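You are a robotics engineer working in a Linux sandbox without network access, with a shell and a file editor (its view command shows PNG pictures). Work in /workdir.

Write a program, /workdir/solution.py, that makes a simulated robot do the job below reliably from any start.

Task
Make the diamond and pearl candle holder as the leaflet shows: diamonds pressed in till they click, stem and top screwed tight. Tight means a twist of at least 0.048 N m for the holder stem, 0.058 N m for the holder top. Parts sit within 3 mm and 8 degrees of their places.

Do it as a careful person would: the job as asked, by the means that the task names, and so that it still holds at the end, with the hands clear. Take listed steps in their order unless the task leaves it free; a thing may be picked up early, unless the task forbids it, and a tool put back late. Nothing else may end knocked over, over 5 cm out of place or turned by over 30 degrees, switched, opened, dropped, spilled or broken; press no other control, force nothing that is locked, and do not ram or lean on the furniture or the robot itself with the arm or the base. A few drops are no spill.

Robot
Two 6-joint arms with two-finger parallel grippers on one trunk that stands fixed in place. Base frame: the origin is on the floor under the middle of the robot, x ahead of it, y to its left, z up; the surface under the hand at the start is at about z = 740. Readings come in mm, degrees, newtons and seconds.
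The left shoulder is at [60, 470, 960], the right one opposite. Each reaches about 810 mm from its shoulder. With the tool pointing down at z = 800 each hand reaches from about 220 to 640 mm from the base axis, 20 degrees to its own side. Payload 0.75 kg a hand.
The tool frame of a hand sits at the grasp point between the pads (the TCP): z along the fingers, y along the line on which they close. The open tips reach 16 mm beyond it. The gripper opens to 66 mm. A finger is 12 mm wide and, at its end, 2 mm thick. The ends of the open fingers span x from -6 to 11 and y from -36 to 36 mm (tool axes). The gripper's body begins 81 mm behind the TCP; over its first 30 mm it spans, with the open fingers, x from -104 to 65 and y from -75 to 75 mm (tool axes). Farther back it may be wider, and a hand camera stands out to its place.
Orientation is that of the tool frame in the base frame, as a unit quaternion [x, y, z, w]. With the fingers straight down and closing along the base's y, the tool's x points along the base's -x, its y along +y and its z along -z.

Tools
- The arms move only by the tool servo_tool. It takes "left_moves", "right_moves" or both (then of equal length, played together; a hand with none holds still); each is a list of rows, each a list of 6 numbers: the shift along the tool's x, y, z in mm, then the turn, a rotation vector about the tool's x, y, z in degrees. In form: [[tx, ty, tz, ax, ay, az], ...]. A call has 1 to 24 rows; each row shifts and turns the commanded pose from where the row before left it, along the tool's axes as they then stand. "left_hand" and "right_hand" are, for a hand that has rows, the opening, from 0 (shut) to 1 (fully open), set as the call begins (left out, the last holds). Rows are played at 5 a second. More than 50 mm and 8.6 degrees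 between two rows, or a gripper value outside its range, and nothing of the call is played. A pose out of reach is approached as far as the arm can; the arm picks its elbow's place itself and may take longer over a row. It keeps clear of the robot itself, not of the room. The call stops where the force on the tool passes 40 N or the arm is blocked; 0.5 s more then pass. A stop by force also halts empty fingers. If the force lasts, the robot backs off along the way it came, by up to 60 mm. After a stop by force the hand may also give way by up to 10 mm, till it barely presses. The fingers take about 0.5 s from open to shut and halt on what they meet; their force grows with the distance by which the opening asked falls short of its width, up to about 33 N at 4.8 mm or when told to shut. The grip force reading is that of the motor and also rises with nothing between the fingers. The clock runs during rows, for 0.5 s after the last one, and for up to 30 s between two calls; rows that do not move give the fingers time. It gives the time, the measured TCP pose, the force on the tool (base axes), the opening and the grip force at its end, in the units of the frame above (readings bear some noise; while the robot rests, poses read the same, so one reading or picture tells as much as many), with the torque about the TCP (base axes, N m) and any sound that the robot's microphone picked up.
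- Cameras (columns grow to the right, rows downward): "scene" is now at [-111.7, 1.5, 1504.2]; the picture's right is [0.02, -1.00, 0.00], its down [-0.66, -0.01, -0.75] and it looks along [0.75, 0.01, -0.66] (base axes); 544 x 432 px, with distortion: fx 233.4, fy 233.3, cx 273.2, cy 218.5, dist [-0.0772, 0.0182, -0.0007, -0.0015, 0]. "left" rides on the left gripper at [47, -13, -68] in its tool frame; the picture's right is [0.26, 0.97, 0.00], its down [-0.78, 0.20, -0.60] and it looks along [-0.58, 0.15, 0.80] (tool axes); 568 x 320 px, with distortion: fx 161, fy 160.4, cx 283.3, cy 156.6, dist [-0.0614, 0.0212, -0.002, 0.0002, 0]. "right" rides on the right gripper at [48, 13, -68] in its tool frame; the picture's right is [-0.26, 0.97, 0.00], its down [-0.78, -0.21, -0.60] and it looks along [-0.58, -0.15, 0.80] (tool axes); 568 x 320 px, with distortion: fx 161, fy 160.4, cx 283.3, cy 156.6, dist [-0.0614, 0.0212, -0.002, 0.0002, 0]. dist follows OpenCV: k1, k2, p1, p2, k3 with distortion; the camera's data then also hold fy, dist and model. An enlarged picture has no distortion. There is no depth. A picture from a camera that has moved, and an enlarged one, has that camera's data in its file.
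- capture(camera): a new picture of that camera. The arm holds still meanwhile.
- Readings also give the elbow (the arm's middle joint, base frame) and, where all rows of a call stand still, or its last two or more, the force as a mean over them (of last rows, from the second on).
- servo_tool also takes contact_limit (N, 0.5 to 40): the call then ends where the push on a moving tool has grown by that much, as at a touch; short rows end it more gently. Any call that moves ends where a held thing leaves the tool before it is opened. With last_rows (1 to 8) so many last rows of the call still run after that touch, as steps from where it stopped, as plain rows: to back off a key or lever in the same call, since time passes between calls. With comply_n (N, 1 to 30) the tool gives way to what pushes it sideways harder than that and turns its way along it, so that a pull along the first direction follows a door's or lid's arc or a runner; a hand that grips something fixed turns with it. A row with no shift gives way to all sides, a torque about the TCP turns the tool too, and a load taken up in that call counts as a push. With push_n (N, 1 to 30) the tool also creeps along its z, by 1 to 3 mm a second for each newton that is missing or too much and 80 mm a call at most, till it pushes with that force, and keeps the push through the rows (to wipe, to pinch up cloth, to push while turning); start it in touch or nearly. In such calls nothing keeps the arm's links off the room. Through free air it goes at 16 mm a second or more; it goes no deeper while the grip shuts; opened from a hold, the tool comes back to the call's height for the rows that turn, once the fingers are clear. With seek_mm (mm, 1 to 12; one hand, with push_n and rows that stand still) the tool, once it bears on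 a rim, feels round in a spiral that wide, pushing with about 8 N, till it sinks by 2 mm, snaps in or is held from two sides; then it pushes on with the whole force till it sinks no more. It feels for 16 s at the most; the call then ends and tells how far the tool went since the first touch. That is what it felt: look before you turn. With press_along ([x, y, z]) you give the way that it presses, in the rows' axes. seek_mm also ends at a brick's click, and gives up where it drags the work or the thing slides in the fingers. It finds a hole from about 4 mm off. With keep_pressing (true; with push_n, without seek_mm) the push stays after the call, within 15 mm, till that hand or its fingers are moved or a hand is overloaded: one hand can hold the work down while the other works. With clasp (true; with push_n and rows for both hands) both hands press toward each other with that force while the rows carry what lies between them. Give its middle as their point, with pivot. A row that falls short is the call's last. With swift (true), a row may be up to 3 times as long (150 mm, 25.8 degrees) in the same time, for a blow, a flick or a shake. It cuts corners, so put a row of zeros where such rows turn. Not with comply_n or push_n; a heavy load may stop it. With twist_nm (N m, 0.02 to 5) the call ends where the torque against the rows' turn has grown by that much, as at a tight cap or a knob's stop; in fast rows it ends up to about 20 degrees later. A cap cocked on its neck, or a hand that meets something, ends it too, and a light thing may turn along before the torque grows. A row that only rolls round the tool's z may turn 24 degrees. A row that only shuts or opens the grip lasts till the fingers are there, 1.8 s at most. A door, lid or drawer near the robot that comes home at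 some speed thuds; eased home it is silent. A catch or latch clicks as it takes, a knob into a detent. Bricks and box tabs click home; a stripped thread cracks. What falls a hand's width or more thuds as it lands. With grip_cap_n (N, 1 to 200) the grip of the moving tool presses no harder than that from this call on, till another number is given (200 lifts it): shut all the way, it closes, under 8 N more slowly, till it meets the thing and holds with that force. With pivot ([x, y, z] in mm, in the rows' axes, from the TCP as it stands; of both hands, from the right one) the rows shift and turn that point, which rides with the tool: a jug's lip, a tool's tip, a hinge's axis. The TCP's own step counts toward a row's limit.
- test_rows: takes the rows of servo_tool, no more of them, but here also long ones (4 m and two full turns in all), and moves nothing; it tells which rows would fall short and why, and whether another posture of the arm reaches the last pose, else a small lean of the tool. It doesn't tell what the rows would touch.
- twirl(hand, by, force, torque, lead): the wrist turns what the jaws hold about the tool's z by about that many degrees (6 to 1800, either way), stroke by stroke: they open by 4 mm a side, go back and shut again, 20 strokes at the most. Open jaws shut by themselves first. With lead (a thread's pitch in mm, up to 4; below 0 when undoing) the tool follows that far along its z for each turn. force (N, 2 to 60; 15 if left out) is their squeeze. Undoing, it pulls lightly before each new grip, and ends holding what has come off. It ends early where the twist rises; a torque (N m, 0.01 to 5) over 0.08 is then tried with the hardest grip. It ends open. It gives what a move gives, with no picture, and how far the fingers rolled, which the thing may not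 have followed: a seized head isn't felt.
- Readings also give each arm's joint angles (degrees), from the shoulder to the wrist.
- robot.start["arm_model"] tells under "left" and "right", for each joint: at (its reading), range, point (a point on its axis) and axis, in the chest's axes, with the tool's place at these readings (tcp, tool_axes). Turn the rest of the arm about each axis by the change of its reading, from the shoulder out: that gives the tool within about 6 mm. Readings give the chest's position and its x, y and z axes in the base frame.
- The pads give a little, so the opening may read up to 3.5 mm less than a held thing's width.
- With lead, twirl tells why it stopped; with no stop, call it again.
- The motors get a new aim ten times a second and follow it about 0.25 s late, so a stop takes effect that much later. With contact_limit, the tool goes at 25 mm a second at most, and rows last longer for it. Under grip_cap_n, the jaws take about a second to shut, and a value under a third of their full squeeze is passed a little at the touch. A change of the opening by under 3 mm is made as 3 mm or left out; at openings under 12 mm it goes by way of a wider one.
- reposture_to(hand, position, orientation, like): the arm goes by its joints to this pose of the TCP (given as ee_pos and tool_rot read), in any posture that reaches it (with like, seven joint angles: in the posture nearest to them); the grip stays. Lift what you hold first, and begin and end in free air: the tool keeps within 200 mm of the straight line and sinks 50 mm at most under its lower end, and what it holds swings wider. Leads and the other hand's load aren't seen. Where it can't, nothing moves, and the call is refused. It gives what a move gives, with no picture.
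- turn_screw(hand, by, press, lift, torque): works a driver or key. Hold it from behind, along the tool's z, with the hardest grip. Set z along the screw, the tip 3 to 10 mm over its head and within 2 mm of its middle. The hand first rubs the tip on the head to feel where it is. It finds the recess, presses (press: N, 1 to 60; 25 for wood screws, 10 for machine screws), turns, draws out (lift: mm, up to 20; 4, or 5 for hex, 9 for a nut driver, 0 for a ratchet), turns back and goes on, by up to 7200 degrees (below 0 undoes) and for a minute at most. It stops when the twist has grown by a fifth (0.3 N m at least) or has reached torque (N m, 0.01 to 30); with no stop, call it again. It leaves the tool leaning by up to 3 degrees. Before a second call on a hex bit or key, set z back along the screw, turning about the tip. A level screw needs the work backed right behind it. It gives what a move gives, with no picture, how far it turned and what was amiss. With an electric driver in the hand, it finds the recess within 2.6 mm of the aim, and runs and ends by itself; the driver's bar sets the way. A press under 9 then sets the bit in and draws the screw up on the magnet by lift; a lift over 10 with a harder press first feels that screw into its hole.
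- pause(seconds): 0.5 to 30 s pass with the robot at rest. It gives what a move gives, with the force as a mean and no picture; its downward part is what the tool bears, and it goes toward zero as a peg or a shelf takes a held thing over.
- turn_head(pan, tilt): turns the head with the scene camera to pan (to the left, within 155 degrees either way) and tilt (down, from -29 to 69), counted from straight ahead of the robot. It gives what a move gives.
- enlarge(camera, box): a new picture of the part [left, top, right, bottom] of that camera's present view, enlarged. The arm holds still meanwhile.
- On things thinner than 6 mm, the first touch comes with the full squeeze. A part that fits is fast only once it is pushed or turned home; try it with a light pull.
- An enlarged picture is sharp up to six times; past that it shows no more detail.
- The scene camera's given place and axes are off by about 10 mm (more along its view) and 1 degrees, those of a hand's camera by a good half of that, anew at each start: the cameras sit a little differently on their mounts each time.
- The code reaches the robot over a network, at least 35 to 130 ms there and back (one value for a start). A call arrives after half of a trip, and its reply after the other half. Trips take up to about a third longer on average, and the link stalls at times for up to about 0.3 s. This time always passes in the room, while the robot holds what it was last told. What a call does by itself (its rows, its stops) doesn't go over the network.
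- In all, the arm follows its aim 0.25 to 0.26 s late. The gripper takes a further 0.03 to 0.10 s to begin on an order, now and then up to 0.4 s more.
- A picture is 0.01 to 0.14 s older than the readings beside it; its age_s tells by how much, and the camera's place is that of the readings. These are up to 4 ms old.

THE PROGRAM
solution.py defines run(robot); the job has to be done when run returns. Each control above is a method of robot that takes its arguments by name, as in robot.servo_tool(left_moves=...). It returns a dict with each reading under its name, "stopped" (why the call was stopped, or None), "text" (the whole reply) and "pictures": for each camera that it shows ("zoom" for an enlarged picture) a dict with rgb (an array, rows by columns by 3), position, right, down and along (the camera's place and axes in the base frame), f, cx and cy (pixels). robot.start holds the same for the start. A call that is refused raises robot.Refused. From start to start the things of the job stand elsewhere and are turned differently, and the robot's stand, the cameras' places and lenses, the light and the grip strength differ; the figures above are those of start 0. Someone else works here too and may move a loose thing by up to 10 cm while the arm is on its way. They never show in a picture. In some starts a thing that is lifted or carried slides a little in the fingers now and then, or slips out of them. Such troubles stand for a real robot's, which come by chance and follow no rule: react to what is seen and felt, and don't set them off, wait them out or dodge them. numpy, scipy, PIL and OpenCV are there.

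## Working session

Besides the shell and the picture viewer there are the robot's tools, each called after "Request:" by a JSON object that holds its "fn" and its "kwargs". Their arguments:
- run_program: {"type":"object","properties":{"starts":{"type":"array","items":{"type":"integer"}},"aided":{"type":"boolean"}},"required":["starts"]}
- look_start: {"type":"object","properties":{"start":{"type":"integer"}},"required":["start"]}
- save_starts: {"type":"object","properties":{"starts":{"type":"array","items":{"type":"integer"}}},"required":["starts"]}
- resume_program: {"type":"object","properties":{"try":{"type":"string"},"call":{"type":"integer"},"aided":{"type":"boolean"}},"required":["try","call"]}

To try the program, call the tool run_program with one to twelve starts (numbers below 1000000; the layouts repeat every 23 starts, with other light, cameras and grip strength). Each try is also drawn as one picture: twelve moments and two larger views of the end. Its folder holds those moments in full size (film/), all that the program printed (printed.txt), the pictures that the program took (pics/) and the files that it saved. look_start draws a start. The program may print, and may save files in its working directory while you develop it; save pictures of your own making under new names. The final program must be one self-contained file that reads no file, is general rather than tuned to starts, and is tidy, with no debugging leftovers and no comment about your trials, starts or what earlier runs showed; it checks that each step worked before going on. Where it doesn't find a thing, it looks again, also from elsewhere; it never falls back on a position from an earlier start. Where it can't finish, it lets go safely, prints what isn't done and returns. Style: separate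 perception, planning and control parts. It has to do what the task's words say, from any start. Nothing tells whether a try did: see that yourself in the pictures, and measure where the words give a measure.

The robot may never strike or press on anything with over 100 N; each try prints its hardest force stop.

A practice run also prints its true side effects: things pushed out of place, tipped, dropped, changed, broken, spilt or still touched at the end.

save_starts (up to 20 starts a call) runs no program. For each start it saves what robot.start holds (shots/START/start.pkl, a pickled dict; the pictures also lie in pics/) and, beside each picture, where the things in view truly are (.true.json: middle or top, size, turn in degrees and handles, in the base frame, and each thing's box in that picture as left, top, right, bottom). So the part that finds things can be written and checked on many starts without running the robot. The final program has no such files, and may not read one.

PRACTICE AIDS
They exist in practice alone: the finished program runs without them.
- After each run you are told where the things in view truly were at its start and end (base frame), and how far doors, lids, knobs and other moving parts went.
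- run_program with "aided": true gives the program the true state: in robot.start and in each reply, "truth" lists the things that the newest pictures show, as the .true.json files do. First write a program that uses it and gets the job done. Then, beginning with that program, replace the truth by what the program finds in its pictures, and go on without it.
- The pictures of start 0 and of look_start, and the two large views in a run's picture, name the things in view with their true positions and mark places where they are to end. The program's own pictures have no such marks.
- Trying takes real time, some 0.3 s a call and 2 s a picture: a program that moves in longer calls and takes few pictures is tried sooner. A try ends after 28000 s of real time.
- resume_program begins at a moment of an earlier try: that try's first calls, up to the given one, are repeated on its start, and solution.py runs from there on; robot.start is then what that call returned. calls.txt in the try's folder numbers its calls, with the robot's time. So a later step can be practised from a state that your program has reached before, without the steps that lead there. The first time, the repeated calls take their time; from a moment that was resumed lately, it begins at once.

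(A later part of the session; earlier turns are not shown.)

```bash
cd /workdir; cat src/15_hand* src/22_parts* src/35_closeups*
```

```text
# ======================================================================================
# The hand's own shape, in its tool frame
# ======================================================================================

OPENING = 66.0
TIP = 15.7
PAD_MIDDLE = 3.5
FINGERTIPS = np.array([4.2, 0.0, TIP])  # the middle of the shut fingers' end
# Cross sections of a finger: z, its span in x, and its span outward from half the opening.
FINGER = np.array([
    (-81.0, -22.0, 22.0, 6.0, 28.0),
    (-60.0, -28.0, 28.0, 6.0, 30.0),
    (-45.0, -23.0, 24.0, 6.0, 27.0),
    (-22.0, -14.3, 16.3, 3.8, 18.3),
    (TIP, -0.75, 9.2, -0.1, 1.65),
])


def finger_section(z):
    return [np.interp(z, FINGER[:, 0], FINGER[:, k]) for k in (1, 2, 3, 4)]


def finger_distance(points, gap):
    """Approximate signed distance of points from the nearer finger."""
    x, y, z = points[..., 0], np.abs(points[..., 1]) - gap / 2, points[..., 2]
    low, high, inner, outer = finger_section(z)
    excess = np.stack([0.95 * np.maximum(low - x, x - high), np.maximum(inner - y, 0.94 * (y - outer)),
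                       np.maximum(z - TIP, FINGER[0, 0] - z)])
    return np.linalg.norm(np.maximum(excess, 0), axis=0) + np.minimum(excess.max(0), 0)


def finger_ends(gap):
    """The two fingers' wedge-shaped ends as convex solids."""
    end = np.vstack([box(s[1:3], s[3:5] + gap / 2, s[:1]) for s in FINGER[-2:]])
    return [end, end * [1, -1, 1]]


@lru_cache(maxsize=64)
def hand_spheres(side, gap):
    """Spheres (x, y, z, radius) that stand for the hand in collision tests."""
    points = []
    for z in (TIP, 12, 8, 4, 0, -5, -10, -16, -23, -30, -40, -50, -60, -70):
        low, high, inner, outer = finger_section(z)
        points.append(box(np.linspace(low, high, 3 if z > -20 else 4), (gap / 2 + inner, gap / 2 + outer), (z,)))
    finger = np.vstack(points)
    groups = [
        (np.vstack([finger, finger * [1, -1, 1]]), 0.0),
        (box((-12, 12), (-62, -31, 0, 31, 62), (-98,)), 19.0),
        (box((56,), (-15 if side == "left" else 15,), (-82,)), 22.0),
        (box((-80, -50), (0,), (-114,)), 32.0),
        (box((0,), (0,), (-135, -170, -205)), 48.0),
    ]
    return np.vstack([np.c_[p, np.full(len(p), r)] for p, r in groups])


# ======================================================================================
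# The things of the job
# ======================================================================================


@dataclass(eq=False)
class Stand:
    name: str
    half: tuple

    @cached_property
    def shape(self):
        x, y, z = self.half
        return Shape([box((-x, x), (-y, y), (0, 2 * z))], contrast=1, spacing=4.0)

    def solid(self, T):
        return Solid(shifted(T, Z * self.half[2]), self.half)


DIAMOND_STAND = Stand("diamond stand", (84.65, 79.65, 7.5))
PEARL_STAND = Stand("pearl stand", (99.6, 99.6, 6.0))
STANDS = (DIAMOND_STAND, PEARL_STAND)
STAND_HOLES = box((-55, -5, 5, 55), (-52, 0, 52), (15,))  # of the diamond stand, whichever way round it is


@dataclass(eq=False)
class Kind:
    """A kind of part: a body of revolution whose z axis points up in the finished holder."""

    name: str
    shape: Shape
    bulk: list
    rests: tuple  # tilts of its axis in which it stays on a table
    leans: tuple  # other tilts in which it may be found
    width: float  # the opening that the fingers read when they hold it
    grips: tuple  # where to hold it, best first: a height on its axis and a depth along the tool's z
    slant: float  # how far the hand may lean to mount it
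    squeeze: float = 200.0
    hue: str = ""
    two_ended: bool = False
    ball: bool = False

    @cached_property
    def spheres(self):
        return np.vstack([solid.spheres() for solid in self.bulk])

    @cached_property
    def radius(self):
        return float((np.linalg.norm(self.spheres[:, :3], axis=1) + self.spheres[:, 3]).max())

    def height(self, tilt):
        """Of its origin over the plane on which it lies with that tilt."""
        return float((self.spheres[:, 3] - self.spheres[:, :3] @ heading(0, tilt)).max())

    def orientations(self, step):
        """Ways in which it may lie, so close together that its far end moves by about `step` between them."""
        if self is FOOT:
            return [rotation(Z * spin) for spin in np.arange(0, 60, math.degrees(step / RING))]
        return [turn_onto(Z, heading(azimuth, tilt)) for tilt in self.rests + self.leans
                for azimuth in np.linspace(0, 360, 1 + int(2 * np.pi * self.radius * heading(0, tilt)[0] / step), False)]


RING = 31.0
SOCKETS = circle(RING, 0, 6)[:, :2]
DIAMOND_PROFILE = np.array([(5.5, 9.85), (9.7, 7.3), (11, 4.5), (11, -2.85), (7.95, -6.5), (3.75, -11)])
CROWN = 10.5  # a little over the top of a diamond that has yet to be pressed in
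PEARL_PROFILE = [(12 * math.cos(a), 12 * math.sin(a)) for a in np.linspace(-1.03, 1.03, 11)]

FOOT = Kind(
    "holder foot",
    Shape([lathe([(47.2, 0), (50.35, 4), (47.1, 8)], 48)],
          [Rim(r, 17.5, 1, tuple(c)) for c in SOCKETS for r in (8.75, 6.45)] + [Rim(8.8, 17.5, 1), Rim(5.7, 17.5, 1)],
          spacing=1.5),
    [rod(50, 0, 8)] + [rod(8.8, 7, 17.5, centre=c) for c in [(0, 0), *SOCKETS]],
    rests=(0,), leans=(), width=16.6, grips=(), slant=0)
DIAMOND = Kind(
    "diamond",
    Shape([lathe(DIAMOND_PROFILE, 10), lathe([(3.5, -11), (3.5, -16.4), (2.9, -17)], 16)],
          [Rim(2.9, -17, -1), Rim(5.3, 9.85, 1)], spacing=0.7, quiet=2.5),
    [rod(10.6, -9.4, 9.9, 8.5), rod(3.5, -17, -8)],
    rests=(63, 90, 180), leans=(0, 30, 115, 140), width=20.0, grips=((0.8, 8), (0.8, 10), (0.8, 11.5)), slant=34,
    ball=True)
SET_DIAMOND = replace(DIAMOND, shape=Shape([lathe(DIAMOND_PROFILE[:-1] * [0.98, 1], 24)]))  # whatever its spin
STEM = Kind(
    "holder stem",
    Shape([lathe([(9.05, -37), (9.05, -27.1)], 24), lathe([(3.9, -27.1), (3.9, 43.5), (2.9, 44.5)], 16)],
          [Rim(9.05, -27.1, 1), Rim(2.9, 44.5, 1)], spacing=1.0),
    [rod(3.9, -44.5, 44.5), rod(9, -37, -27)],
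    rests=(94,), leans=(0, 80, 105), width=6.7, grips=((24, 8), (24, 12), (10, 12.5)), slant=66)
WHITE_PEARL = Kind(
    "white pearl",
    Shape([lathe(PEARL_PROFILE)], [Rim(5.8, 10.3 * face, face, inset=0.5) for face in (1, -1)], spacing=0.8),
    [rod(11.7, -10.3, 10.3, 9)],
    rests=(0, 67, 90), leans=(22, 45), width=21.8, grips=((0, 8), (0, 10), (0, 11.5)), slant=32, hue="cream",
    two_ended=True, ball=True)
PINK_PEARL = replace(WHITE_PEARL, name="pink pearl", hue="pink")
TOP = Kind(
    "holder top",
    Shape([lathe([(23, -3.7), (23, 23.5)], 40)],
          [Rim(23, 23.5, 1), Rim(20.6, 23.5, 1), Rim(20.6, -5.5, 1), Rim(26.4, -3.7, 1), Rim(8.2, -10.7, 1),
           Rim(4.25, -10.7, 1)]),
    [rod(8.3, -24, -7), rod(26.4, -7, -3.7), rod(23, -4, 24)],
    rests=(0, 45, 97, 180), leans=(20, 65), width=45.1, grips=((14, 6), (14, 10), (10, 10)), slant=30, squeeze=15)
BAND = Kind(
    "pearl band",
    Shape([lathe([(25.8, -6.5), (28.3, -4.5), (28.3, 4.5), (25.8, 6.5)], 40)],
          [Rim(23.7, 6.5, 1), Rim(23.7, -6.5, 1), Rim(23.7, 6.5, -1), Rim(23.7, -6.5, -1)]),
    [rod(28.3, -6.7, 6.7, bore=23.7)],
    rests=(0,), leans=(10, 20, 30, 90), width=55.9, grips=((0, 9), (0, 10.5), (0, 12)), slant=22, squeeze=12,
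    hue="cream", two_ended=True)
CANDLE = Kind(
    "candle",
    Shape([lathe([(17.2, -19.75), (18, -19), (18, 19), (17.2, 19.75)], 40), lathe([(1.5, 21), (4, 26), (0.6, 35)], 12)],
          [Rim(17.2, 19.75, 1), Rim(17.2, -19.75, -1)], spacing=1.0),
    [rod(18, -19.75, 19.75), rod(4, 19, 35)],
    rests=(0, 90), leans=(20, 70, 110), width=34.8, grips=((16, 12), (8, 10), (0, 10)), slant=22, squeeze=12,
    hue="purple")


@dataclass(eq=False)
class Part:
    kind: Kind
    T: np.ndarray

    @property
    def position(self):
        return self.T[:3, 3]

    @property
    def axis(self):
        return self.T[:3, 2]

    def moved(self, T):
        return Part(self.kind, T @ self.T)

    def solids(self, padding=0.0):
        return [solid.moved(self.T, padding) for solid in self.kind.bulk]

    def spheres(self):
        return np.c_[transform(self.T, self.kind.spheres[:, :3]), self.kind.spheres[:, 3]]

    def lowest(self):
        spheres = self.spheres()
        return float((spheres[:, 2] - spheres[:, 3]).min())

    def outline(self, margin=0.0):
        """Points whose convex hull holds the part."""
        spheres = self.spheres()
        return np.vstack([spheres[:, :3] + way * (spheres[:, 3:] + margin) for way in (X, Y, Z, -X, -Y, -Z)])


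@dataclass(eq=False)
class Seat(Part):
    """A part's place in the foot's frame."""

    mouth: float  # height at which the part's lower end first meets the holder
    proud: float  # how far above its place the part is let go

    @property
    def entry(self):
        """How far above its place the part first meets the holder."""
        return self.mouth + self.kind.height(0) - self.T[2, 3]


DIAMOND_SEATS = [Seat(DIAMOND, pose(position=(*centre, 26.5)), 17.5, 1.3) for centre in SOCKETS]
STEM_SEAT, *PEARL_SEATS, TOP_SEAT, BAND_SEAT, CANDLE_SEAT = (
    Seat(kind, pose(position=Z * height), mouth, proud) for kind, height, mouth, proud in (
        (STEM, 54.2, 17.5, 3.8),
        (WHITE_PEARL, 38.0, 99.0, 1.5),
        (PINK_PEARL, 59.0, 99.0, 1.5),
        (WHITE_PEARL, 80.0, 99.0, 1.5),
        (TOP, 114.0, 99.0, 3.7),
        (BAND, 117.0, 138.0, 1.5),
        (CANDLE, 129.75, 138.0, 1.2),
    ))
SEATS = [*DIAMOND_SEATS, STEM_SEAT, *PEARL_SEATS, TOP_SEAT, BAND_SEAT, CANDLE_SEAT]  # in the leaflet's order


@dataclass
class Thread:
    """How a part is screwed on."""

    grip: np.ndarray  # where its origin lies in the tool's frame
    gap: float  # the opening between strokes
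    squeeze: float
    push: float  # keeps the foot from turning along
    tight: float  # the twist, in N m, with which it is tightened once it has run home
    extra: float  # degrees of a last turn, for good measure


THREADS = {
    STEM: Thread(np.array([PAD_MIDDLE, 0, 21]), 26, 200, 12, 0.06, 20),
    TOP: Thread(np.array([0.0, 0, 21]), 60, 20, 10, 0.09, 6),
}
PITCH = 1.25
SEATED = 0.05  # the twist that shows that a part has run home


@dataclass
class Scene:
    """What is known to be on the table."""

    stands: dict
    walls: list
    foot: Part = None
    displaced: bool = False  # the foot has been found in a new place, and it is not yet known which way round
    mounted: dict = field(default_factory=dict)  # for each seat that is taken, how far its part has yet to go down
    loose: list = field(default_factory=list)
    pegs: list = field(default_factory=list)
    dismissed: list = field(default_factory=list)  # parts that a closer look did not bear out
    misses: list = field(default_factory=list)  # tool poses of grasps that have failed

    def fittings(self):
        """The mounted parts, in the foot's frame."""
        return [Part(seat.kind, shifted(seat.T, Z * max(proud, 0))) for seat, proud in self.mounted.items()]

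    def holder(self):
        return [self.foot] + [part.moved(self.foot.T) for part in self.fittings()] if self.foot else []

    def solids(self, without=(), padding=3.0):
        parts = [part for part in self.loose if part not in without]
        holder = [] if self.foot in without else self.holder()
        return (self.walls + self.pegs + [stand.solid(T) for stand, T in self.stands.items()]
                + [solid for part in parts for solid in part.solids(padding)]
                + [solid for part in holder for solid in part.solids()])

    def level(self, point):
        """Height of the table or stand under a point."""
        tops = [TABLE + 2 * stand.half[2] for stand, T in self.stands.items()
                if np.all(np.abs(transform(inverse(T), point)[:2]) < stand.half[:2])]
        return max(tops, default=TABLE)

    def room(self, points, without=()):
        """How far some points are from the nearest thing."""
        return np.min([solid.distance(points) for solid in self.solids(without)], axis=0)

    def ruled_out(self, part):
        return (any(other.kind is part.kind and math.dist(other.position, part.position) < 12 for other in self.dismissed)
                or sum(math.dist(T[:3, 3], part.position) < 30 for T in self.misses) > 2)

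    def misses_like(self, T):
        steps = [difference(T, other) for other in self.misses]
        return sum(np.linalg.norm(step[:3]) < 25 and np.linalg.norm(step[3:]) < 15 for step in steps)

    def place(self, seat):
        return transform(self.foot.T, seat.position)

    def free_seats(self, kind):
        return [seat for seat in SEATS if seat.kind is kind and seat not in self.mounted]


# ======================================================================================
# Perception: exact poses, from the hands' cameras
# ======================================================================================

SURE = 0.4  # share of an outline that has to lie on edges for a part to count as seen
CLEAR = 0.6  # with that share there is no need to look for a better fit


def edge_maps(views, point, cell):
    return [EdgeMap(view, min(1 / (cell * view.scale(point)), 1.0)) for view in views]


def grid(span, step):
    return np.arange(-round(span / step), round(span / step) + 1) * step


def directions(step):
    """Unit vectors all round, about that many degrees apart."""
    return [heading(azimuth, tilt) for tilt in np.arange(0, 180.1, step)
            for azimuth in np.linspace(0, 360, 1 + int(360 * heading(0, tilt)[0] / step), False)]


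def spins(kind):
    """Turns about its own axis after which a part looks different."""
    return [pose(rotation(Z * spin)) for spin in ((0, 9, 18, 27) if kind is DIAMOND else (0,))]


def blocked(eye, points, solids):
    """Which points some solids hide."""
    length = np.linalg.norm(eye - points, axis=1)
    rays, hidden = (eye - points) / length[:, None], np.zeros(len(points), bool)
    for solid in solids:
        size = math.hypot(solid.half[0], solid.half[2]) + solid.padding + 1
        offset = solid.T[:3, 3] - points
        along = (offset * rays).sum(1)
        near = np.nonzero((offset**2).sum(1) - along**2 < size**2)[0]
        steps = np.clip(along[near, None] + grid(size, 2.5), 0.5, length[near, None])
        samples = points[near, None] + rays[near, None] * steps[..., None]
        hidden[near] |= (solid.distance(samples.reshape(-1, 3)).reshape(steps.shape) < 1.0).any(1)
    return hidden


@dataclass
class Group:
    """The shape of some parts that are joined, as far as they and other parts leave it in sight."""

    parts: list
    others: list
    quiet: float = 0.0

    def contour(self, view, T):
        eye, pieces = transform(inverse(T), view.eye), []
        for part in self.parts:
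            contour = part.kind.shape.contour(view, T @ part.T)
            contour.points = transform(part.T, contour.points)
            screens = [solid for other in self.parts + self.others if other is not part for solid in other.solids()]
            pieces.append(contour.where(~blocked(eye, contour.points, screens)))
        return Contour(*map(np.concatenate, zip(*[vars(piece).values() for piece in pieces])))


def measure_part(views, part, scene, span=21.0):
    """The fit of a part that is only roughly placed, from views in different directions."""
    kind, cell = part.kind, float(np.clip(part.kind.radius / 30, 0.55, 1.0))
    shifts = box(grid(span, cell * 1.3), grid(span, cell * 1.3), grid(18, 1.0))
    places = part.position + shifts
    solids = [stand.solid(T) for stand, T in scene.stands.items()]
    solids += [solid for other in scene.holder() for solid in other.solids() if kind.ball]
    room = np.min([places[:, 2] - TABLE] + [solid.distance(places) for solid in solids], axis=0)
    shifts = shifts[room >= min(min(map(kind.height, kind.rests)), 10, room.max()) - 4]
    poses = [pose(R, part.position) for R in kind.orientations(max(4.2, kind.radius / 7))]
    matches = [T for _, _, T in match_shape(edge_maps(views, part.position, cell), kind.shape, poses, shifts)]
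    by_tilt = {round(T[2, 2], 2): T for T in reversed(matches)}
    starts, turning = [*by_tilt.values(), *matches[1:3]], 10.0
    holes = transform(scene.stands[DIAMOND_STAND], STAND_HOLES)
    if kind in (DIAMOND, STEM) and np.linalg.norm((holes - matches[0][:3, 3])[:, :2], axis=1).min() < 4:
        starts, turning = [by_tilt[1.0]], 0.3
    doubt, reaches = (turning, turning, 10, 3, 3, 3), np.array([3, 2, 1.3, 1]) * cell
    return max((fit_shape(views, kind.shape, T @ spin, doubt, reaches) for T in starts for spin in spins(kind)),
               key=lambda fit: fit.merit)


def recognise(views, part):
    """The kind of a part that has been fitted; the small round ones may be taken for each other."""
    if part.kind is DIAMOND:
        pearl = fit_shape(views, Shape(WHITE_PEARL.shape.solids), pose(position=part.position), LOOSE, (2, 1.3, 0.8, 0.55))
        trace("  as pearl", round(pearl.support, 2))
        if pearl.support < 0.75:
            return DIAMOND
    elif not part.kind.ball:
        return part.kind
    red, green, _ = np.median(views[0].rgb[silhouette(views[0], part.outline(-3))], axis=0)
    return PINK_PEARL if red > 1.28 * green else WHITE_PEARL


def confirm_part(view, part, others=(), spread=(1.5, 1.5, 0.5)):
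    """The fit of a part that is expected at a certain pose, give or take so many millimetres."""
    shape = Group([Part(part.kind, np.eye(4))], [other.moved(inverse(part.T)) for other in others])
    shifts = box(*[grid(2.5 * along, 0.6) for along in spread])
    T = match_shape(edge_maps([view], part.position, 0.6), shape, [part.T], shifts)[0][2]
    doubt = (1, 1, 8, *spread)
    return max((fit_shape([view], shape, T @ spin, doubt, (1.5, 1, 0.7), prior=part.T @ spin) for spin in spins(part.kind)),
               key=lambda fit: fit.merit)


def measure_held(view, held):
    """The fit, in the tool's frame, of a part between the fingers, which may have slid or swung there."""
    kind, pads, R = held.kind, pose(position=(PAD_MIDDLE, 0, 9)), view.hand[:3, :3]
    expected = view.hand @ held.T
    edges = edge_maps([view], expected[:3, 3], 0.6)

    def swung(angles):
        return [view.hand @ pads @ pose(rotation(Y * angle)) @ inverse(pads) @ held.T for angle in angles]

    def fitted(T):
        sideways, doubt = 8.0 if kind.ball else 2.0, np.zeros((6, 6))
        doubt[:3, :3] = R @ np.diag([sideways, 6.0, sideways]) ** 2 @ R.T + 64 * np.outer(T[:3, 2], T[:3, 2])
        doubt[3:, 3:] = R @ np.diag([2.5, 0.6 if kind.ball else 1.0, 2.5]) ** 2 @ R.T
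        return [fit_shape([view], kind.shape, T @ spin, doubt, (2, 1.3, 0.9, 0.6, 0.5)) for spin in spins(kind)]

    shifts = np.vstack([unit([1, 0, 0.55]) * slide + Y * side for slide in grid(8, 0.5) for side in grid(1, 0.5)])
    matches = match_shape(edges, kind.shape, swung(grid(18, 3)), shifts @ R.T)
    start = max(matches, key=lambda m: m[0] - 0.005 * abs(m[0]) * angle_between(m[2][:3, 2], expected[:3, 2]))[2]
    fit = max(fitted(start) + fitted(expected), key=lambda fit: fit.merit)
    if fit.support < CLEAR or kind.hue and kind.ball:
        anyhow = [axis_pose(fit.T[:3, 3], axis) for axis in directions(13)] if kind.ball else swung(grid(90, 4))
        others = [other for match in match_shape(edges, kind.shape, anyhow, shifts @ R.T)[:5] for other in fitted(match[2])]
        fit = max([fit] + [other for other in others if other.merit > fit.merit + 15], key=lambda fit: fit.merit)
    return replace(fit, T=inverse(view.hand) @ fit.T)


def measure_holder(view, T, fittings, others=(), span=7.0, turn=0.0):
    """The fit of the foot with all that is mounted on it; it may have moved and turned by up to so much."""
    parts = [Part(SET_DIAMOND, part.T) if part.kind is DIAMOND else part for part in fittings]
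    shape = Group([Part(FOOT, np.eye(4))] + parts, [other.moved(inverse(T)) for other in others])
    poses = [flattened(T) @ pose(rotation(Z * angle)) for angle in grid(turn, 3)]
    shifts = box(grid(span, 0.8), grid(span, 0.8), (0,))
    starts = [match[2] for match in match_shape(edge_maps([view], T[:3, 3], 0.8), shape, poses, shifts)[:2]]
    doubt = (0.01, 0.01, 3 if turn else 0.3, 3, 3, 0.8)
    fits = [fit_shape([view], shape, start, doubt, (2, 1.4, 1, 0.7)) for start in starts + [flattened(T)]]
    return max(fits, key=lambda fit: fit.merit)
```

```bash
cd /workdir; cat src/40_routes* src/60_rig*
```

```text
# ======================================================================================
# Planning: free space and routes
# ======================================================================================


ROBOT_PLATE = Solid(pose(position=(0, 0, TABLE)), (195, 900, 105))
BARELY = 1.0  # the least margin, in degrees, with which a posture is used


def cheapest(options, extra, slack=0.0):
    """The best, or within `slack` of it, of some (cost, option) pairs once a slower further cost is added."""
    best = math.inf, None
    for cost, option in sorted(options, key=lambda pair: pair[0]):
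        if cost + slack >= best[0]:
            break
        best = min(best, (cost + extra(option), option), key=lambda pair: pair[0])
    return best


def clearance(spheres, T, solids):
    """How far spheres that ride with the pose T are from the table and from some solids."""
    centres, radii = transform(T, spheres[:, :3]), spheres[:, 3]
    least = float((centres[:, 2] - radii).min()) - TABLE
    for solid in solids:
        if np.linalg.norm(solid.T[:3, 3] - T[:3, 3]) - np.linalg.norm(solid.half) - solid.padding < 260 + least:
            least = min(least, float((solid.distance(centres) - radii).min()))
    return least


def posture(kinematics, T, margin=6.0):
    """Joint angles for a pose, if they keep away from the limits and from a straight wrist or elbow."""
    q = kinematics.solve(T) if kinematics.stretch(T) < 598 - 3 * margin else None
    if q is None or q[4] < 6 + 2 * margin or abs(q[3]) > 115 or kinematics.margin(q) < margin:
        return None
    return q


def raised(kinematics, q, height):
    """The posture with the tool at least that high, drawn in toward the shoulder if need be."""
    T = kinematics.forward(q)
    if T[2, 3] >= height:
        return q
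    inward = unit((kinematics.shoulder - T[:3, 3]) * [1, 1, 0])
    for drawn in range(0, 200, 15):
        above = posture(kinematics, shifted(T, Z * (height - T[2, 3]) + inward * drawn))
        if above is not None and np.abs(above - q).max() < 90:
            return above
    return q - [0, math.degrees((height - T[2, 3]) / 500), 0, 0, 0, 0]


def joint_path(kinematics, corners, step=40.0, turn=7.5):
    """Joint angles, one for each row, through some postures."""
    path = []
    for a, b in zip(corners, corners[1:]):
        poses = [kinematics.forward(a + (b - a) * s) for s in np.linspace(0, 1, 7)]
        moves = [difference(B, A) for A, B in zip(poses, poses[1:])]
        count = math.ceil(6 * max(max(np.linalg.norm(m[3:]) / step, np.linalg.norm(m[:3]) / turn) for m in moves))
        path += [a + (b - a) * k / count for k in range(1, count + 1)]
    return path


def plan_route(kinematics, start, goal, spheres, solids, margin=22.0):
    """The shortest of a few routes that keeps its distance, or failing that the safest of them."""
    ends = [kinematics.forward(q) for q in (start, goal)]
    rooms = [clearance(spheres, T, solids) for T in ends]

    def shortfall(q):
        T = kinematics.forward(q)
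        wanted = min([margin] + [room - 1.5 + 0.2 * np.linalg.norm(T[:3, 3] - end[:3, 3]) for room, end in zip(rooms, ends)])
        return wanted - clearance(spheres, T, solids)

    options = []
    for height in (0, 70, 100, 130, 165, 200, 250):
        corners = [start] + [raised(kinematics, q, TABLE + height) for q in (start, goal)] + [goal]
        worst = max(map(shortfall, joint_path(kinematics, corners, 15.0, 7.5)), default=0.0)
        options.append((max(worst, 0.0) + height / 1000, corners))
        if worst <= 0:
            break
    return joint_path(kinematics, min(options, key=lambda option: option[0])[1])


def tool_orientations(tilts, step):
    """Orientations with the tool pointing down or leaning by the given angles, in all directions and spins."""
    return [turn_onto(-Z, -heading(lean, tilt)) @ rotation([0, 0, spin]) @ DOWNWARD
            for tilt in tilts for lean in (range(0, 360, 45) if tilt else [0]) for spin in range(0, 360, step)]


VIEW_ORIENTATIONS = tool_orientations((0, 15, 30, 45), 20)
# Directions in the tool frame in which the hand's camera sees past or between the open fingers.
SIGHT_LINES = unit([(-0.18, 0, 1), (-0.42, 0, 1), (-0.72, 0, 1)])


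def viewpoints(arm, point, distance, solids, cost, room=14.0, lines=SIGHT_LINES):
    """Postures that have a point at that distance from the hand's camera, with the directions of view.

    They come in the order of `cost`, a function of the posture and the direction.
    """
    eye, options = arm.calibration.mount(arm.side)[:3, 3], []
    for line in lines:
        aim = (eye + line * distance) * [1, 0, 1]
        for R in VIEW_ORIENTATIONS:
            T, direction = pose(R, point - R @ aim), R @ unit(aim - eye)
            if direction[2] < -0.45 and T[2, 3] > TABLE + TIP + room:
                q = posture(arm.kinematics, T)
                if q is not None:
                    options.append((cost(q, direction), T, q, direction))
    for _, T, q, direction in sorted(options, key=lambda option: option[0]):
        if clearance(hand_spheres(arm.side, OPENING), T, solids) > room:
            yield q, direction


def plan_view(arm, points, slope, distance, avoid, screens, solids):
    """The posture and direction from which to look at some points, past some screens and not along `avoid`."""
    middle, now = (points.min(0) + points.max(0)) / 2, arm.joints
    distance += np.linalg.norm(points - middle, axis=1).max() * 0.8
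    core = middle + box((-12, 0, 12), (-12, 0, 12), (0, 8))

    def cost(q, direction):
        apart = min((angle_between(direction, other) for other in avoid), default=45)
        return 0.1 * effort(q, now) + abs(angle_between(direction, -Z) - slope) + 2 * max(45 - apart, 0)

    def extra(way):
        whole = arm.outlook(arm.kinematics.forward(way[0]))
        if not whole.contains(whole.project(points), 6).all():
            return math.inf
        return 60 * blocked(whole.eye, core, screens).mean()

    for farther in (0, 50, 110):
        ways = islice(viewpoints(arm, middle, distance + farther, solids, cost), 60)
        if way := cheapest([(cost(*way), way) for way in ways], extra)[1]:
            return way
    return None


def effort(a, b):
    """A measure, in degrees, of how far apart two postures are."""
    return float(np.linalg.norm((a - b) * [1.5, 1.5, 1.2, 0.7, 0.7, 0.5]))


# ======================================================================================
# Control: getting about and looking
# ======================================================================================


class Trouble(Exception):
    """A step did not go as planned and may be tried afresh."""


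def check(reply, doing):
    if reply["stopped"]:
        raise Trouble(f"{doing}: {reply['stopped']}")


class Rig:
    """Both arms and all cameras, with what is known about them and about the table."""

    def __init__(self, robot):
        self.robot, self.link, self.calibration = robot, Link(robot), Calibration(robot.start)
        self.arms = [Arm(self.link, side, self.calibration) for side in SIDES]
        self.scene, self.search = Scene({}, [ROBOT_PLATE]), None

    def arms_for(self, point):
        return sorted(self.arms, key=lambda arm: np.linalg.norm(point - arm.kinematics.shoulder))

    def go(self, arm, q, gap=None, solids=None):
        """Takes an arm to a posture, keeping the hand and what it holds away from things."""
        if q is None:
            raise Trouble(f"a pose is out of the {arm.side} arm's reach")
        narrows = gap is not None and gap < arm.gap
        spheres = hand_spheres(arm.side, round(gap if narrows else arm.gap))
        spheres = spheres if arm.held is None else np.vstack([spheres, arm.held.spheres()])
        route = plan_route(arm.kinematics, arm.joints, q, spheres, solids or self.scene.solids())
        check(arm.follow(route, gap if narrows else None), f"moving the {arm.side} arm")
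        if gap is not None and abs(gap - arm.gap) > 2:
            arm.set_gap(gap, 2)

    def swing(self, arm, q):
        """Takes an arm to a posture the direct way."""
        if q is None:
            raise Trouble(f"a pose is out of the {arm.side} arm's reach")
        check(arm.follow(joint_path(arm.kinematics, [arm.joints, q])), f"turning the {arm.side} wrist")

    def park(self, arm, solids=None):
        q = posture(arm.kinematics, pose(DOWNWARD, (290, 470 * arm.sign, 990)))
        if effort(q, arm.joints) > 8:
            self.go(arm, q, None if arm.held else OPENING, solids)

    def use(self, arm):
        """Gets the other arm out of this one's way."""
        for other in self.arms:
            if other is not arm:
                self.park(other)
        return arm

    def overview(self):
        """A picture of the whole table."""
        for arm in self.arms:
            self.park(arm)
        whole = self.calibration.place(View(self.robot.capture(camera="scene")["pictures"]["scene"], "scene"))
        replies = [self.robot.enlarge(camera="scene", box=zoom_box(whole, tile)) for tile in TILES]
        return overhead(whole, [self.calibration.place(View(r["pictures"]["zoom"], "scene")) for r in replies])

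    def survey(self):
        """Finds the stands, the foot and the loose parts anew."""
        scene, view = self.scene, self.overview()
        trace_view(view)
        for stand, fit in find_stands(view).items():
            place = view.on_plane(view.project(fit.T[:3, 3]), TABLE)
            if np.linalg.norm(place - scene.stands[stand][:3, 3]) > 6:
                trace("STAND MOVED", stand.name, place - scene.stands[stand][:3, 3])
                scene.stands[stand] = flattened(pose(fit.T[:3, :3], place))
        search = self.search = Search(view, scene)
        known = scene.foot and measure_holder(view, scene.foot.T, scene.fittings(), span=8, turn=9)
        found = search.best(FOOT)[1]
        found = found and measure_holder(view, found.T, scene.fittings(), span=8, turn=180 if scene.mounted else 30)
        trace("holder", *[fit and (round(fit.support, 2), fit.T[:3, 3]) for fit in (known, found)])
        if found and (not known or found.support > known.support + 0.08):
            scene.foot, scene.displaced = Part(FOOT, flattened(found.T)), True
        elif known:
            scene.foot.T = flattened(known.T)
        else:
            raise Trouble("the foot is not in sight")
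        scene.loose = search.loose_parts([arm.held.kind for arm in self.arms if arm.held])
        scene.pegs = search.pegs()

    def face(self, arm, points, slope, distance=110.0, avoid=(), screens=()):
        """Aims the hand's camera at some points, at that angle from the vertical, and returns the direction."""
        way = plan_view(arm, points, slope, distance, avoid, screens, self.scene.solids())
        if way is None:
            raise Trouble(f"the {arm.side} hand cannot get a close view")
        self.go(arm, way[0], None if arm.held else OPENING)
        return way[1]

    def look_at(self, points, screens=()):
        """Two close views of some points, from above and from the side."""
        arm, views, directions = self.use(self.arms_for(points.mean(0))[0]), [], []
        for slope in (10, 40):
            directions.append(self.face(arm, points, slope, 100, directions, screens))
            views.append(arm.zoom(points))
        return views

    def search_holder(self, kind):
        """Looks for a part that has come to lie on the holder, where the head's camera cannot tell it."""
        scene = self.scene
        places = [scene.place(seat) + Z * min(seat.entry, 15) for seat in scene.free_seats(kind)[:1]]
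        places += list(transform(scene.foot.T, circle(RING, 27, 6)))
        views = self.look_at(np.vstack([Part(kind, pose(position=place)).outline(12) for place in places]))
        fit = max((measure_part(views, Part(kind, pose(position=place)), scene) for place in places),
                  key=lambda fit: fit.merit)
        part = Part(kind, fit.T)
        trace_fit("onholder " + kind.name, fit, part, views)
        if fit.support > 1.15 * SURE and not scene.ruled_out(part):
            yield part

    def sweep(self, kind):
        """Looks over the whole table with the hands' cameras and yields whatever may be a part of some kind."""
        scene, spots = self.scene, box(range(270, 760, 120), range(-540, 541, 120), (TABLE + 10,))
        for spot in sorted(spots, key=lambda spot: math.dist(spot, scene.foot.position) + 90 * (spot[1] < 0)):
            arm, tile = self.use(self.arms_for(spot)[0]), spot + circle(85, 0, 12)
            if way := plan_view(arm, tile, 0, 170, (), [s for part in scene.holder() for s in part.solids()], scene.solids()):
                self.go(arm, way[0], OPENING)
                search = Search(arm.zoom(tile), scene)
                trace_view(search.view)
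                for part in scene.holder() + [part for part in scene.loose if part.kind is not kind]:
                    search.account_for(part)
                yield from search.candidates(kind, 1, 1.5 * LEAST_SHARE)

    def calibrate(self):
        """Finds the errors of all cameras and joints from pictures of the fingers and the two stands."""
        self.link.call("turn_head", pan=0, tilt=48)
        self.calibration.sightings.clear()
        view, scene = self.overview(), self.scene
        scene.walls = [ROBOT_PLATE, *filter(None, [find_leaflet(view)])]
        fits = find_stands(view)
        if len(fits) < len(STANDS):
            raise Trouble("a stand is not in sight")
        seen = {stand: inverse(view.T) @ fit.T for stand, fit in fits.items()}
        for stand, fit in fits.items():
            self.calibration.add_landmark(stand, fit.T)
        for stand in fits:
            self.calibration.add(view, stand, fit_shape([view], stand.shape, view.T @ seen[stand], LOOSE, (2, 1.5)))
        stem = rod(85, 0, 100).moved(self.calibration.landmark(DIAMOND_STAND))
        solids = scene.walls + [Solid(pose(position=(620, 0, TABLE)), (340, 700, 68)), stem]
        for arm in self.arms:
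            self.sight_fingers(arm, view, solids)
            nearest = min(STANDS, key=lambda stand: np.linalg.norm(fits[stand].T[:3, 3] - arm.kinematics.shoulder))
            self.sight_stand(arm, nearest, solids)
            self.park(arm, solids)
        scene.stands = {stand: self.calibration.landmark(stand) for stand in STANDS}
        trace("residuals", [round(float(np.linalg.norm(self.calibration.residual(s))), 1) for s in self.calibration.sightings])

    def sight_fingers(self, arm, table, solids):
        """Looks at the hand's own fingertips where bare table lies behind them."""
        tips, eye = box((-8, 3, 14), (-50, -40, -28, 28, 40, 50), (-10, 5, 22)), self.calibration.mount(arm.side)[:3, 3]
        light = cv2.erode(np.minimum(table.gray / np.median(table.gray), 1), disc(12))

        def darkness(T):
            camera, rays = transform(T, eye), (tips - eye) @ T[:3, :3].T
            return -sample(light, table.project(camera + rays * (TABLE - camera[2]) / rays[:, 2:])[None]).mean()

        poses = [pose(rotation(Z * yaw) @ DOWNWARD, (x, y * arm.sign, 862))
                 for x in (300, 350, 400) for y in range(150, 500, 60) for yaw in range(0, 360, 30)]
        fits = []
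        for T in sorted(poses, key=darkness):
            q = posture(arm.kinematics, T)
            if q is None or clearance(hand_spheres(arm.side, OPENING), T, solids) < 20:
                continue
            self.go(arm, q, OPENING, solids)
            view = arm.zoom(transform(arm.pose, box((0,), (-52, 52), (-15, 30))))
            shape = Fingertips(view.gap)
            fit = locate(view, shape, view.hand, self.calibration.doubt(view, None, self.calibration.covariance), 0.5, in_plain_sight)
            fit = fit_shape([view], shape, fit.T, LOOSE, (0.6, 0.5), in_plain_sight)
            trace("fingers", arm.side, round(fit.support, 2), fit.count, difference(fit.T, view.hand))
            fits.append((fit.support * (np.linalg.norm(difference(fit.T, view.hand)[:3]) < 4.5), fit, view))
            if fits[-1][0] > 0.95 or len(fits) == 5:
                break
        support, fit, view = max(fits, key=lambda entry: entry[0], default=(0, None, None))
        if support < 0.8:
            raise Trouble(f"the {arm.side} hand's fingers were not made out")
        self.calibration.add(view, None, fit)

    def sight_stand(self, arm, stand, solids, wanted=8):
        """Looks at a stand from postures that differ as much as they can, until enough of the looks agree."""
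        calibration, tried, unseen = self.calibration, [], self.calibration.covariance
        options = [q for distance in (280, 200) for q, direction in viewpoints(
            arm, calibration.landmark(stand)[:3, 3], distance, solids, lambda q, _: effort(q, arm.read_joints),
            22.0, SIGHT_LINES[:1]) if direction[2] < -0.6]
        while options and calibration.agreeing(arm.side) < wanted and len(tried) < 2 * wanted:
            tried.append(max(options, key=lambda q: min((effort(q, other) for other in tried), default=0)))
            self.go(arm, tried[-1], OPENING, solids)
            T = calibration.landmark(stand)
            view = arm.zoom(transform(T, stand.shape.solids[0] * (1.2 if len(tried) > 1 else 1.6)))
            fit = locate(view, stand.shape, T, calibration.doubt(view, stand, (unseen + calibration.covariance) / 2), 1.5)
            fit = fit_shape([view], stand.shape, fit.T, LOOSE, (2, 1.5))
            trace("stand", arm.side, round(fit.support, 2), fit.count, difference(fit.T, T))
            if fit.support > 0.55 and fit.count > 70:
                calibration.add(view, stand, fit)
            if len(tried) >= wanted:
                calibration.review()
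        if calibration.agreeing(arm.side) < wanted / 2:
            raise Trouble(f"the {arm.side} hand's camera did not make out the {stand.name}")
```

```bash
cd /workdir; cat src/45_grasps* 
```

```text
# ======================================================================================
# Planning: how to take a part, and how to put it down or in
# ======================================================================================

SITE = np.array([335.0, 0.0, TABLE])  # where both hands can work on the holder from straight above
HOVER = 14.0  # how far over the holder a part waits while the holder is measured
STRADDLE = 13.0  # an opening with which the fingers' ends sit on either side of a diamond's crown
STROKE = 310.0  # degrees that the wrist turns a screwed part at a time


def stroke_cost(arm, T, back, gap, solids):
    """What speaks against a tool pose that is reached in a straight line from `back`."""
    q, before = (posture(arm.kinematics, end, BARELY) for end in (T, shifted(T, back)))
    if q is None or before is None or np.abs(q - before).max() > 45:
        return math.inf
    spheres = hand_spheres(arm.side, round(gap))
    room = math.inf
    for share in (0, 0.15, 0.4, 1):
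        room = min(room, clearance(spheres, shifted(T, back * share), solids))
        if room < -0.5:
            return math.inf
    margin = arm.kinematics.margin(q)
    excess = [arm.kinematics.stretch(T) - 545, 32 - q[4], 60 - 4 * q[4], 20 - margin, 60 - 12 * margin]
    return 6 * max(3 - room, 0) ** 2 + 0.4 * np.maximum(excess, 0).sum() + 0.03 * effort(q, arm.read_joints)


def carrying_poses(held, position, tilt):
    """Tool poses, all round, that have a held part at some place with its axis tilted by that much."""
    axis = heading(0, tilt)
    R = turn_onto(held.axis, axis)
    if tilt > 0:
        R = max((rotation(axis * roll) @ R for roll in range(0, 360, 3)), key=lambda R: -R[2, 2])
    turned = [rotation(Z * azimuth) @ R for azimuth in range(0, 360, 10)]
    return [pose(R, position - R @ held.position) for R in turned]


def release_gap(kind, gap=0.0):
    return min(max(kind.width + (8 if kind.ball else 11), gap + 6), OPENING)


def mountable(held, spare=4.0):
    """Whether a part lies in the fingers so that it can be mounted as it is."""
    return angle_between(held.axis, -Z) <= held.kind.slant + spare and abs(held.axis[1]) < 0.3


def plan_mount(arm, held, seats, scene):
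    """The cost, and the seat and tool pose, of the best way to bring a held part to one of some seats."""
    options = []
    for seat in seats:
        nearness = 0.15 * (700 - np.linalg.norm(scene.place(seat) - arm.kinematics.shoulder))
        options += [(nearness, (seat, T)) for T in carrying_poses(held, scene.place(seat) + Z * seat.proud, 0)]
    solids, gap = scene.solids(), release_gap(held.kind)
    return cheapest(options, lambda way: stroke_cost(arm, way[1], Z * (way[0].entry + HOVER), gap, solids))


def upright_over(tool, held, position):
    """The nearest tool pose that has a held part upright at some place."""
    R = turn_onto(tool[:3, :3] @ held.axis, Z) @ tool[:3, :3]
    return pose(R, position - R @ held.position)


def plan_showing(arm, T, scene):
    """A posture, like the tool pose T and near it, in which the camera sees the held part against bare table."""
    held, solids = arm.held, scene.solids()
    sight = unit(T[:3, :3] @ (held.position - arm.calibration.mount(arm.side)[:3, 3]))
    upward = turn_onto(sight, heading(azimuth_of(sight), max(angle_between(sight, Z), 135)))
    R, sight = upward @ T[:3, :3], upward @ sight
    spots = box(range(240, 600, 20), arm.sign * np.arange(-140, 520, 20), (TABLE + 5,))
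    lack = np.maximum(1.8 * held.kind.radius + 25 - scene.room(spots), 0)
    spheres, options = np.vstack([hand_spheres(arm.side, round(arm.gap)), held.spheres()]), []
    for height in held.kind.radius + np.array([30, 65, 110]):
        for place, cost in zip(spots + sight * height / sight[2] - R @ held.position, 8 * lack + 0.5 * height):
            options.append((cost + 0.3 * np.linalg.norm(place - T[:3, 3]), pose(R, place)))

    def extra(shown):
        free = posture(arm.kinematics, shown, 3.0) is not None and clearance(spheres, shown, solids) > 15
        return 0.0 if free else math.inf

    shown = cheapest(options, extra)[1]
    return None if shown is None else posture(arm.kinematics, shown, 3.0)


def plan_press(arm, point, solids):
    """The cost and tool pose of the best way to set the nearly shut fingers' ends about a point."""
    options = [(tilt, pose(R, point - R @ FINGERTIPS)) for tilt in (0, 10) for R in tool_orientations((tilt,), 20)]
    return cheapest(options, lambda T: stroke_cost(arm, shifted(T, Z * 4), Z * 18, STRADDLE, solids), 10)


def wound_back(arm, position, local):
    """The upright tool pose, its wrist wound back for a stroke, that has a point of the tool at some place."""
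    q = arm.kinematics.solve(pose(DOWNWARD, position - DOWNWARD @ local))
    R = DOWNWARD @ rotation(Z * (0 if q is None else -STROKE / 2 - q[5] * arm.kinematics.signs[5]))
    return pose(R, position - R @ local)


def free_spots(arm, scene, without=()):
    """Some free places on the table at which a hand can lean every way."""
    spots = box(range(300, 490, 30), arm.sign * np.arange(110, 530, 30), (TABLE + 10,))
    room = scene.room(spots, without)
    reach = np.linalg.norm((spots - arm.kinematics.shoulder)[:, :2], axis=1)
    crowded = np.maximum(170 - np.linalg.norm(spots - scene.foot.position, axis=1), 0)
    cost = 3 * np.maximum(75 - room, 0) + np.abs(reach - 410) + crowded + 1000 * (room < 40)
    return [spots[k] * [1, 1, 0] + Z * TABLE for k in np.argsort(cost)[:3]]


def plan_set_down(arm, held, rest, spots, solids):
    """The cost and tool pose of the best way to leave a held part on the table in one of its rests."""
    kind, options = held.kind, []
    for miss in (0, 8, -8, 16) if kind.ball else (0, 6):
        tilt = abs(rest + miss)
        for rank, spot in enumerate(spots):
            poses = carrying_poses(held, spot + Z * (kind.height(tilt) + 0.8), tilt)
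            lean = angle_between(poses[0][:3, 2], -Z)
            if clearance(hand_spheres(arm.side, round(release_gap(kind))), poses[0], []) > 0.5:
                options += [(1.5 * abs(miss) + 6 * rank + max(lean - 30, 0), T) for T in poses]

    def extra(T):
        cost = stroke_cost(arm, T, Z * 35, release_gap(kind), solids)
        if rest and cost < math.inf:
            part = held.moved(T)
            across = unit(np.cross(Z, part.axis))
            z = rotation(across * 40) @ -Z
            again = pose(np.c_[np.cross(-across, z), -across, z], part.position - 10 * z)
            cost += min(stroke_cost(arm, again, Z * 35, kind.width + 10, solids), 60)
        return cost

    return cheapest(options, extra, 20)


def plan_rest(arm, held, spots, solids):
    """The cost and tool pose of the set-down that leaves a held part nearest to upright."""
    for rank, rest in enumerate(held.kind.rests):
        cost, T = plan_set_down(arm, held, rest, spots, solids)
        if T is not None:
            return 150 * (rank + 1) + cost / 2, T
    return math.inf, None


def plan_release(arm, spots, solids):
    """A tool pose in which the held part, however it lies in the fingers, is as near the table as it gets."""
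    gap, options = release_gap(arm.held.kind, arm.gap), []
    spheres = np.vstack([hand_spheres(arm.side, round(gap)) + [0, 0, 0, 1], arm.held.spheres()])
    for R in tool_orientations((0, 15, 30), 30):
        height = TABLE + 0.8 - clearance(spheres, pose(R, Z * TABLE), [])
        for rank, spot in enumerate(spots):
            T = pose(R, (*(spot - R @ arm.held.position)[:2], height))
            options.append((6 * rank + 5 * (arm.held.moved(T).lowest() - TABLE), T))
    return cheapest(options, lambda T: stroke_cost(arm, T, Z * 35, gap, solids), 20)[1]


def upright_in_hand(held):
    """The same part, with its axis turned toward the wrist if either end will do."""
    flip = held.kind.two_ended and held.axis[2] > 0
    return Part(held.kind, held.T @ pose(rotation(X * 180))) if flip else held


@dataclass
class Grasp:
    tool: np.ndarray
    back: np.ndarray  # from there to where the approach begins
    held: Part  # in the tool's frame
    gap: float


def leaning(y, pitches):
    """Pairs of a pitch and a tool orientation that closes along y, pitched about y from the most upright one."""
    down = unit(y * y[2] - Z)
    for pitch in pitches:
        for z in [rotation(y * way * pitch) @ down for way in (1, -1)] if pitch else [down]:
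            yield pitch, np.c_[np.cross(y, z), y, z]


def grasp_options(part):
    """Pairs of a cost and a grasp: the fingers close square to the axis, or on a ball in any direction."""
    kind = part.kind
    level = unit(np.cross(Z, part.axis) + 1e-9 * X)
    closings = [(0, rotation(part.axis * turn) @ level) for turn in range(0, 360, 10)]
    if kind.ball:
        closings += [(40, y) for y in map(heading, range(0, 360, 15)) if abs(y @ part.axis) > 0.25]
    top = part.outline()[:, 2].max()
    for oblique, y in closings:
        for pitch, R in leaning(y, (0, 8, 15, 20, 25, 30, 35, 39, 42, 45, 48, 51) if abs(y[2]) < 0.45 else ()):
            for rank, (height, depth) in enumerate(kind.grips):
                T = pose(R, transform(part.T, Z * height) - R @ [PAD_MIDDLE, 0, depth])
                back = unit(Z - y * y[2]) * max(top - T[2, 3] + TIP + 10, 30)
                cost = oblique + 40 * abs(y[2]) + 0.1 * pitch + 0.7 * max(pitch - 30, 0) + 5 * rank
                held = upright_in_hand(part.moved(inverse(T)))
                for narrow, margin in enumerate((14, 8)):
                    yield cost + 8 * narrow, Grasp(T, back, held, min(kind.width + margin, OPENING))


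def plan_grasp(arm, part, scene):
    """The cost of the best grasp, counting what has to follow it, and that grasp."""
    kind, others, own = part.kind, scene.solids([part]), part.solids()
    spots, known = free_spots(arm, scene, [part])[:1], {}

    def sequel(held):
        cost = plan_mount(arm, held, scene.free_seats(kind)[:2], scene)[0] if mountable(held, 0) else math.inf
        return cost / 4 if cost < math.inf else plan_rest(arm, held, spots, others)[0]

    def least(held):
        """What follows costs at least this. A diamond's peg is in sight where it points toward the camera."""
        slant = angle_between(held.axis, -Z)
        if slant <= kind.slant:
            return 0.0, 0.6 * angle_between(held.axis, -heading(0, 20) if kind is DIAMOND else -Z)
        return 150.0 * (1 + sum(slant > rest + 66 for rest in kind.rests)), 0.0

    def extra(grasp):
        cost = stroke_cost(arm, grasp.tool, grasp.back, grasp.gap, others + own)
        if cost == math.inf or clearance(hand_spheres(arm.side, round(kind.width + 2)), grasp.tool, own) < -1.5:
            return math.inf
        key = tuple(np.rint(np.r_[grasp.held.axis * 25, grasp.held.position]))
        if key not in known:
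            known[key] = sequel(grasp.held)
        return cost + max(known[key] - least(grasp.held)[0], 0) + 80 * scene.misses_like(grasp.tool)

    return cheapest([(cost + sum(least(grasp.held)), grasp) for cost, grasp in grasp_options(part)], extra, 15)


def plan_any_grasp(arm, part, scene):
    """The cost of the roomiest grasp on a round part that is hemmed in or far off, and that grasp."""
    solids = scene.solids([part], padding=0.0)
    outward, outline, options = azimuth_of(part.position - arm.kinematics.shoulder), part.outline(), []
    for tilt in range(0, 70, 4):
        for turn in range(-70, 71, 10) if tilt else (0,):
            for spin in range(0, 360, 15):
                R = turn_onto(Z, heading(outward + turn, 180 - tilt)) @ rotation(Z * spin)
                across = (outline - part.position) @ R[:, 1]
                for depth in (9, 12.5):
                    middle = [PAD_MIDDLE, -(across.max() + across.min()) / 2, depth]
                    T, gap = pose(R, part.position - R @ middle), np.ptp(across) + 6
                    if posture(arm.kinematics, T, BARELY) is not None:
                        room = clearance(hand_spheres(arm.side, round(gap)), T, solids)
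                        cost = 20 * max(4 - room, 0) + 4 * (gap - part.kind.width) + depth + 80 * scene.misses_like(T)
                        held = upright_in_hand(part.moved(inverse(T)))
                        options += [(cost, Grasp(T, back, held, gap)) for back in (Z * 35, -R[:, 2] * 40) if room > -0.5]
    return cheapest(options, lambda grasp: stroke_cost(arm, grasp.tool, grasp.back, grasp.gap, solids), 15)


def settled(held):
    """How a part lies once the fingers have shut on it: between them, and square to them."""
    pads = np.array([PAD_MIDDLE, 0, 9])
    grip = held.position + held.axis * ((pads - held.position) @ held.axis) * (not held.kind.ball)
    turn = turn_onto(held.axis, unit(held.axis * [1, 0, 1])) if abs(held.axis[1]) < 0.25 else np.eye(3)
    return held.moved(pose(turn, grip * [1, 0, 1] - turn @ grip))


def remoteness(points, shoulder):
    """How far places on the table are from the farther of the two shoulders."""
    return np.hypot(points[..., 0] - shoulder[0], np.abs(points[..., 1]) + abs(shoulder[1]))


def workable(points, shoulder):
    return (remoteness(points, shoulder) < 578) & (points[..., 0] > 285)


def plan_slide(arm, scene):
    """Places of the foot, a few millimetres apart, along the freest way over the table to the work site."""
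    start, shoulder = scene.foot.position, arm.kinematics.shoulder
    sites = SITE + box(range(-30, 16, 15), range(-30, 31, 10), (0,))
    sites = sites[remoteness(sites, shoulder) < 570]
    far = np.maximum(remoteness(sites, shoulder) - 548, 0)
    crowded = np.maximum(FOOT.radius + 25 - scene.room(sites + Z * 5, [scene.foot]), 0)
    site = sites[np.argmin(2 * crowded + far + 0.2 * np.linalg.norm(sites - SITE, axis=1))]
    across, steps = unit(np.cross(Z, site - start)), np.linspace(0, 1, 16)[:, None]
    corners = [start + (site - start) * share + across * side for share in (0.2, 0.5, 0.8) for side in grid(120, 10)]
    routes = np.array([np.vstack([start + (c - start) * steps, c + (site - c) * steps[1:]]) for c in corners])
    cost = 0.02 * np.linalg.norm(np.diff(routes, axis=1), axis=2).sum(1)
    reach = np.linalg.norm(routes - shoulder, axis=2)
    cost += 20 * (reach.max(1) - reach[:, [0, -1]].max(1))
    for solid in scene.solids([scene.foot]):
        room = solid.distance(routes.reshape(-1, 3) + Z * 5).reshape(reach.shape) - FOOT.radius
        cost += (1 if solid.round else 20) * np.maximum(np.minimum(room[:, 0], 6) - room.min(1), 0)
    corner = corners[np.argmin(cost)]
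    legs = [np.linspace(a, b, math.ceil(np.linalg.norm(b - a) / 8) + 1)[1:] for a, b in ((start, corner), (corner, site))]
    return np.vstack(legs)


def sliding_poses(arm, T, start, places):
    """The tool poses that take the foot to some places, turning it as the arm's waist turns."""
    shoulder = arm.kinematics.shoulder
    turns = [rotation(Z * (azimuth_of(place - shoulder) - azimuth_of(start - shoulder))) for place in places]
    return [pose(R, place - R @ start) @ T for R, place in zip(turns, places)]


def plan_tow(arm, places, scene):
    """The best grasp on a socket, or on the diamond in it, by which to slide the foot through some places."""
    foot, options, others, solids = scene.foot, [], scene.solids([scene.foot]), scene.solids()
    for seat in DIAMOND_SEATS:
        kind, lift, depth = (DIAMOND, 0.8, 9) if seat in scene.mounted else (FOOT, -12, 12.5)
        handle = scene.place(seat) + Z * lift
        behind = (foot.position - handle) @ unit(places[-1] - foot.position)
        for y in map(heading, range(0, 360, 10)):
            for pitch, R in leaning(y, (0, 15, 25, 35, 42, 48)):
                T = pose(R, handle - R @ [PAD_MIDDLE, 0, depth])
                held = Part(kind, inverse(T) @ pose(position=handle))
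                options.append((0.3 * behind + 0.3 * pitch, Grasp(T, Z * 35, held, kind.width + 9)))

    def extra(grasp):
        cost = stroke_cost(arm, grasp.tool, grasp.back, grasp.gap, solids)
        for T in sliding_poses(arm, grasp.tool, foot.position, places[::-4]) if cost < math.inf else ():
            if posture(arm.kinematics, T, BARELY) is None:
                return math.inf
            cost += 2 * max(3 - clearance(hand_spheres(arm.side, round(grasp.gap)), T, others), 0)
        return cost

    return cheapest(options, extra, 10)
```

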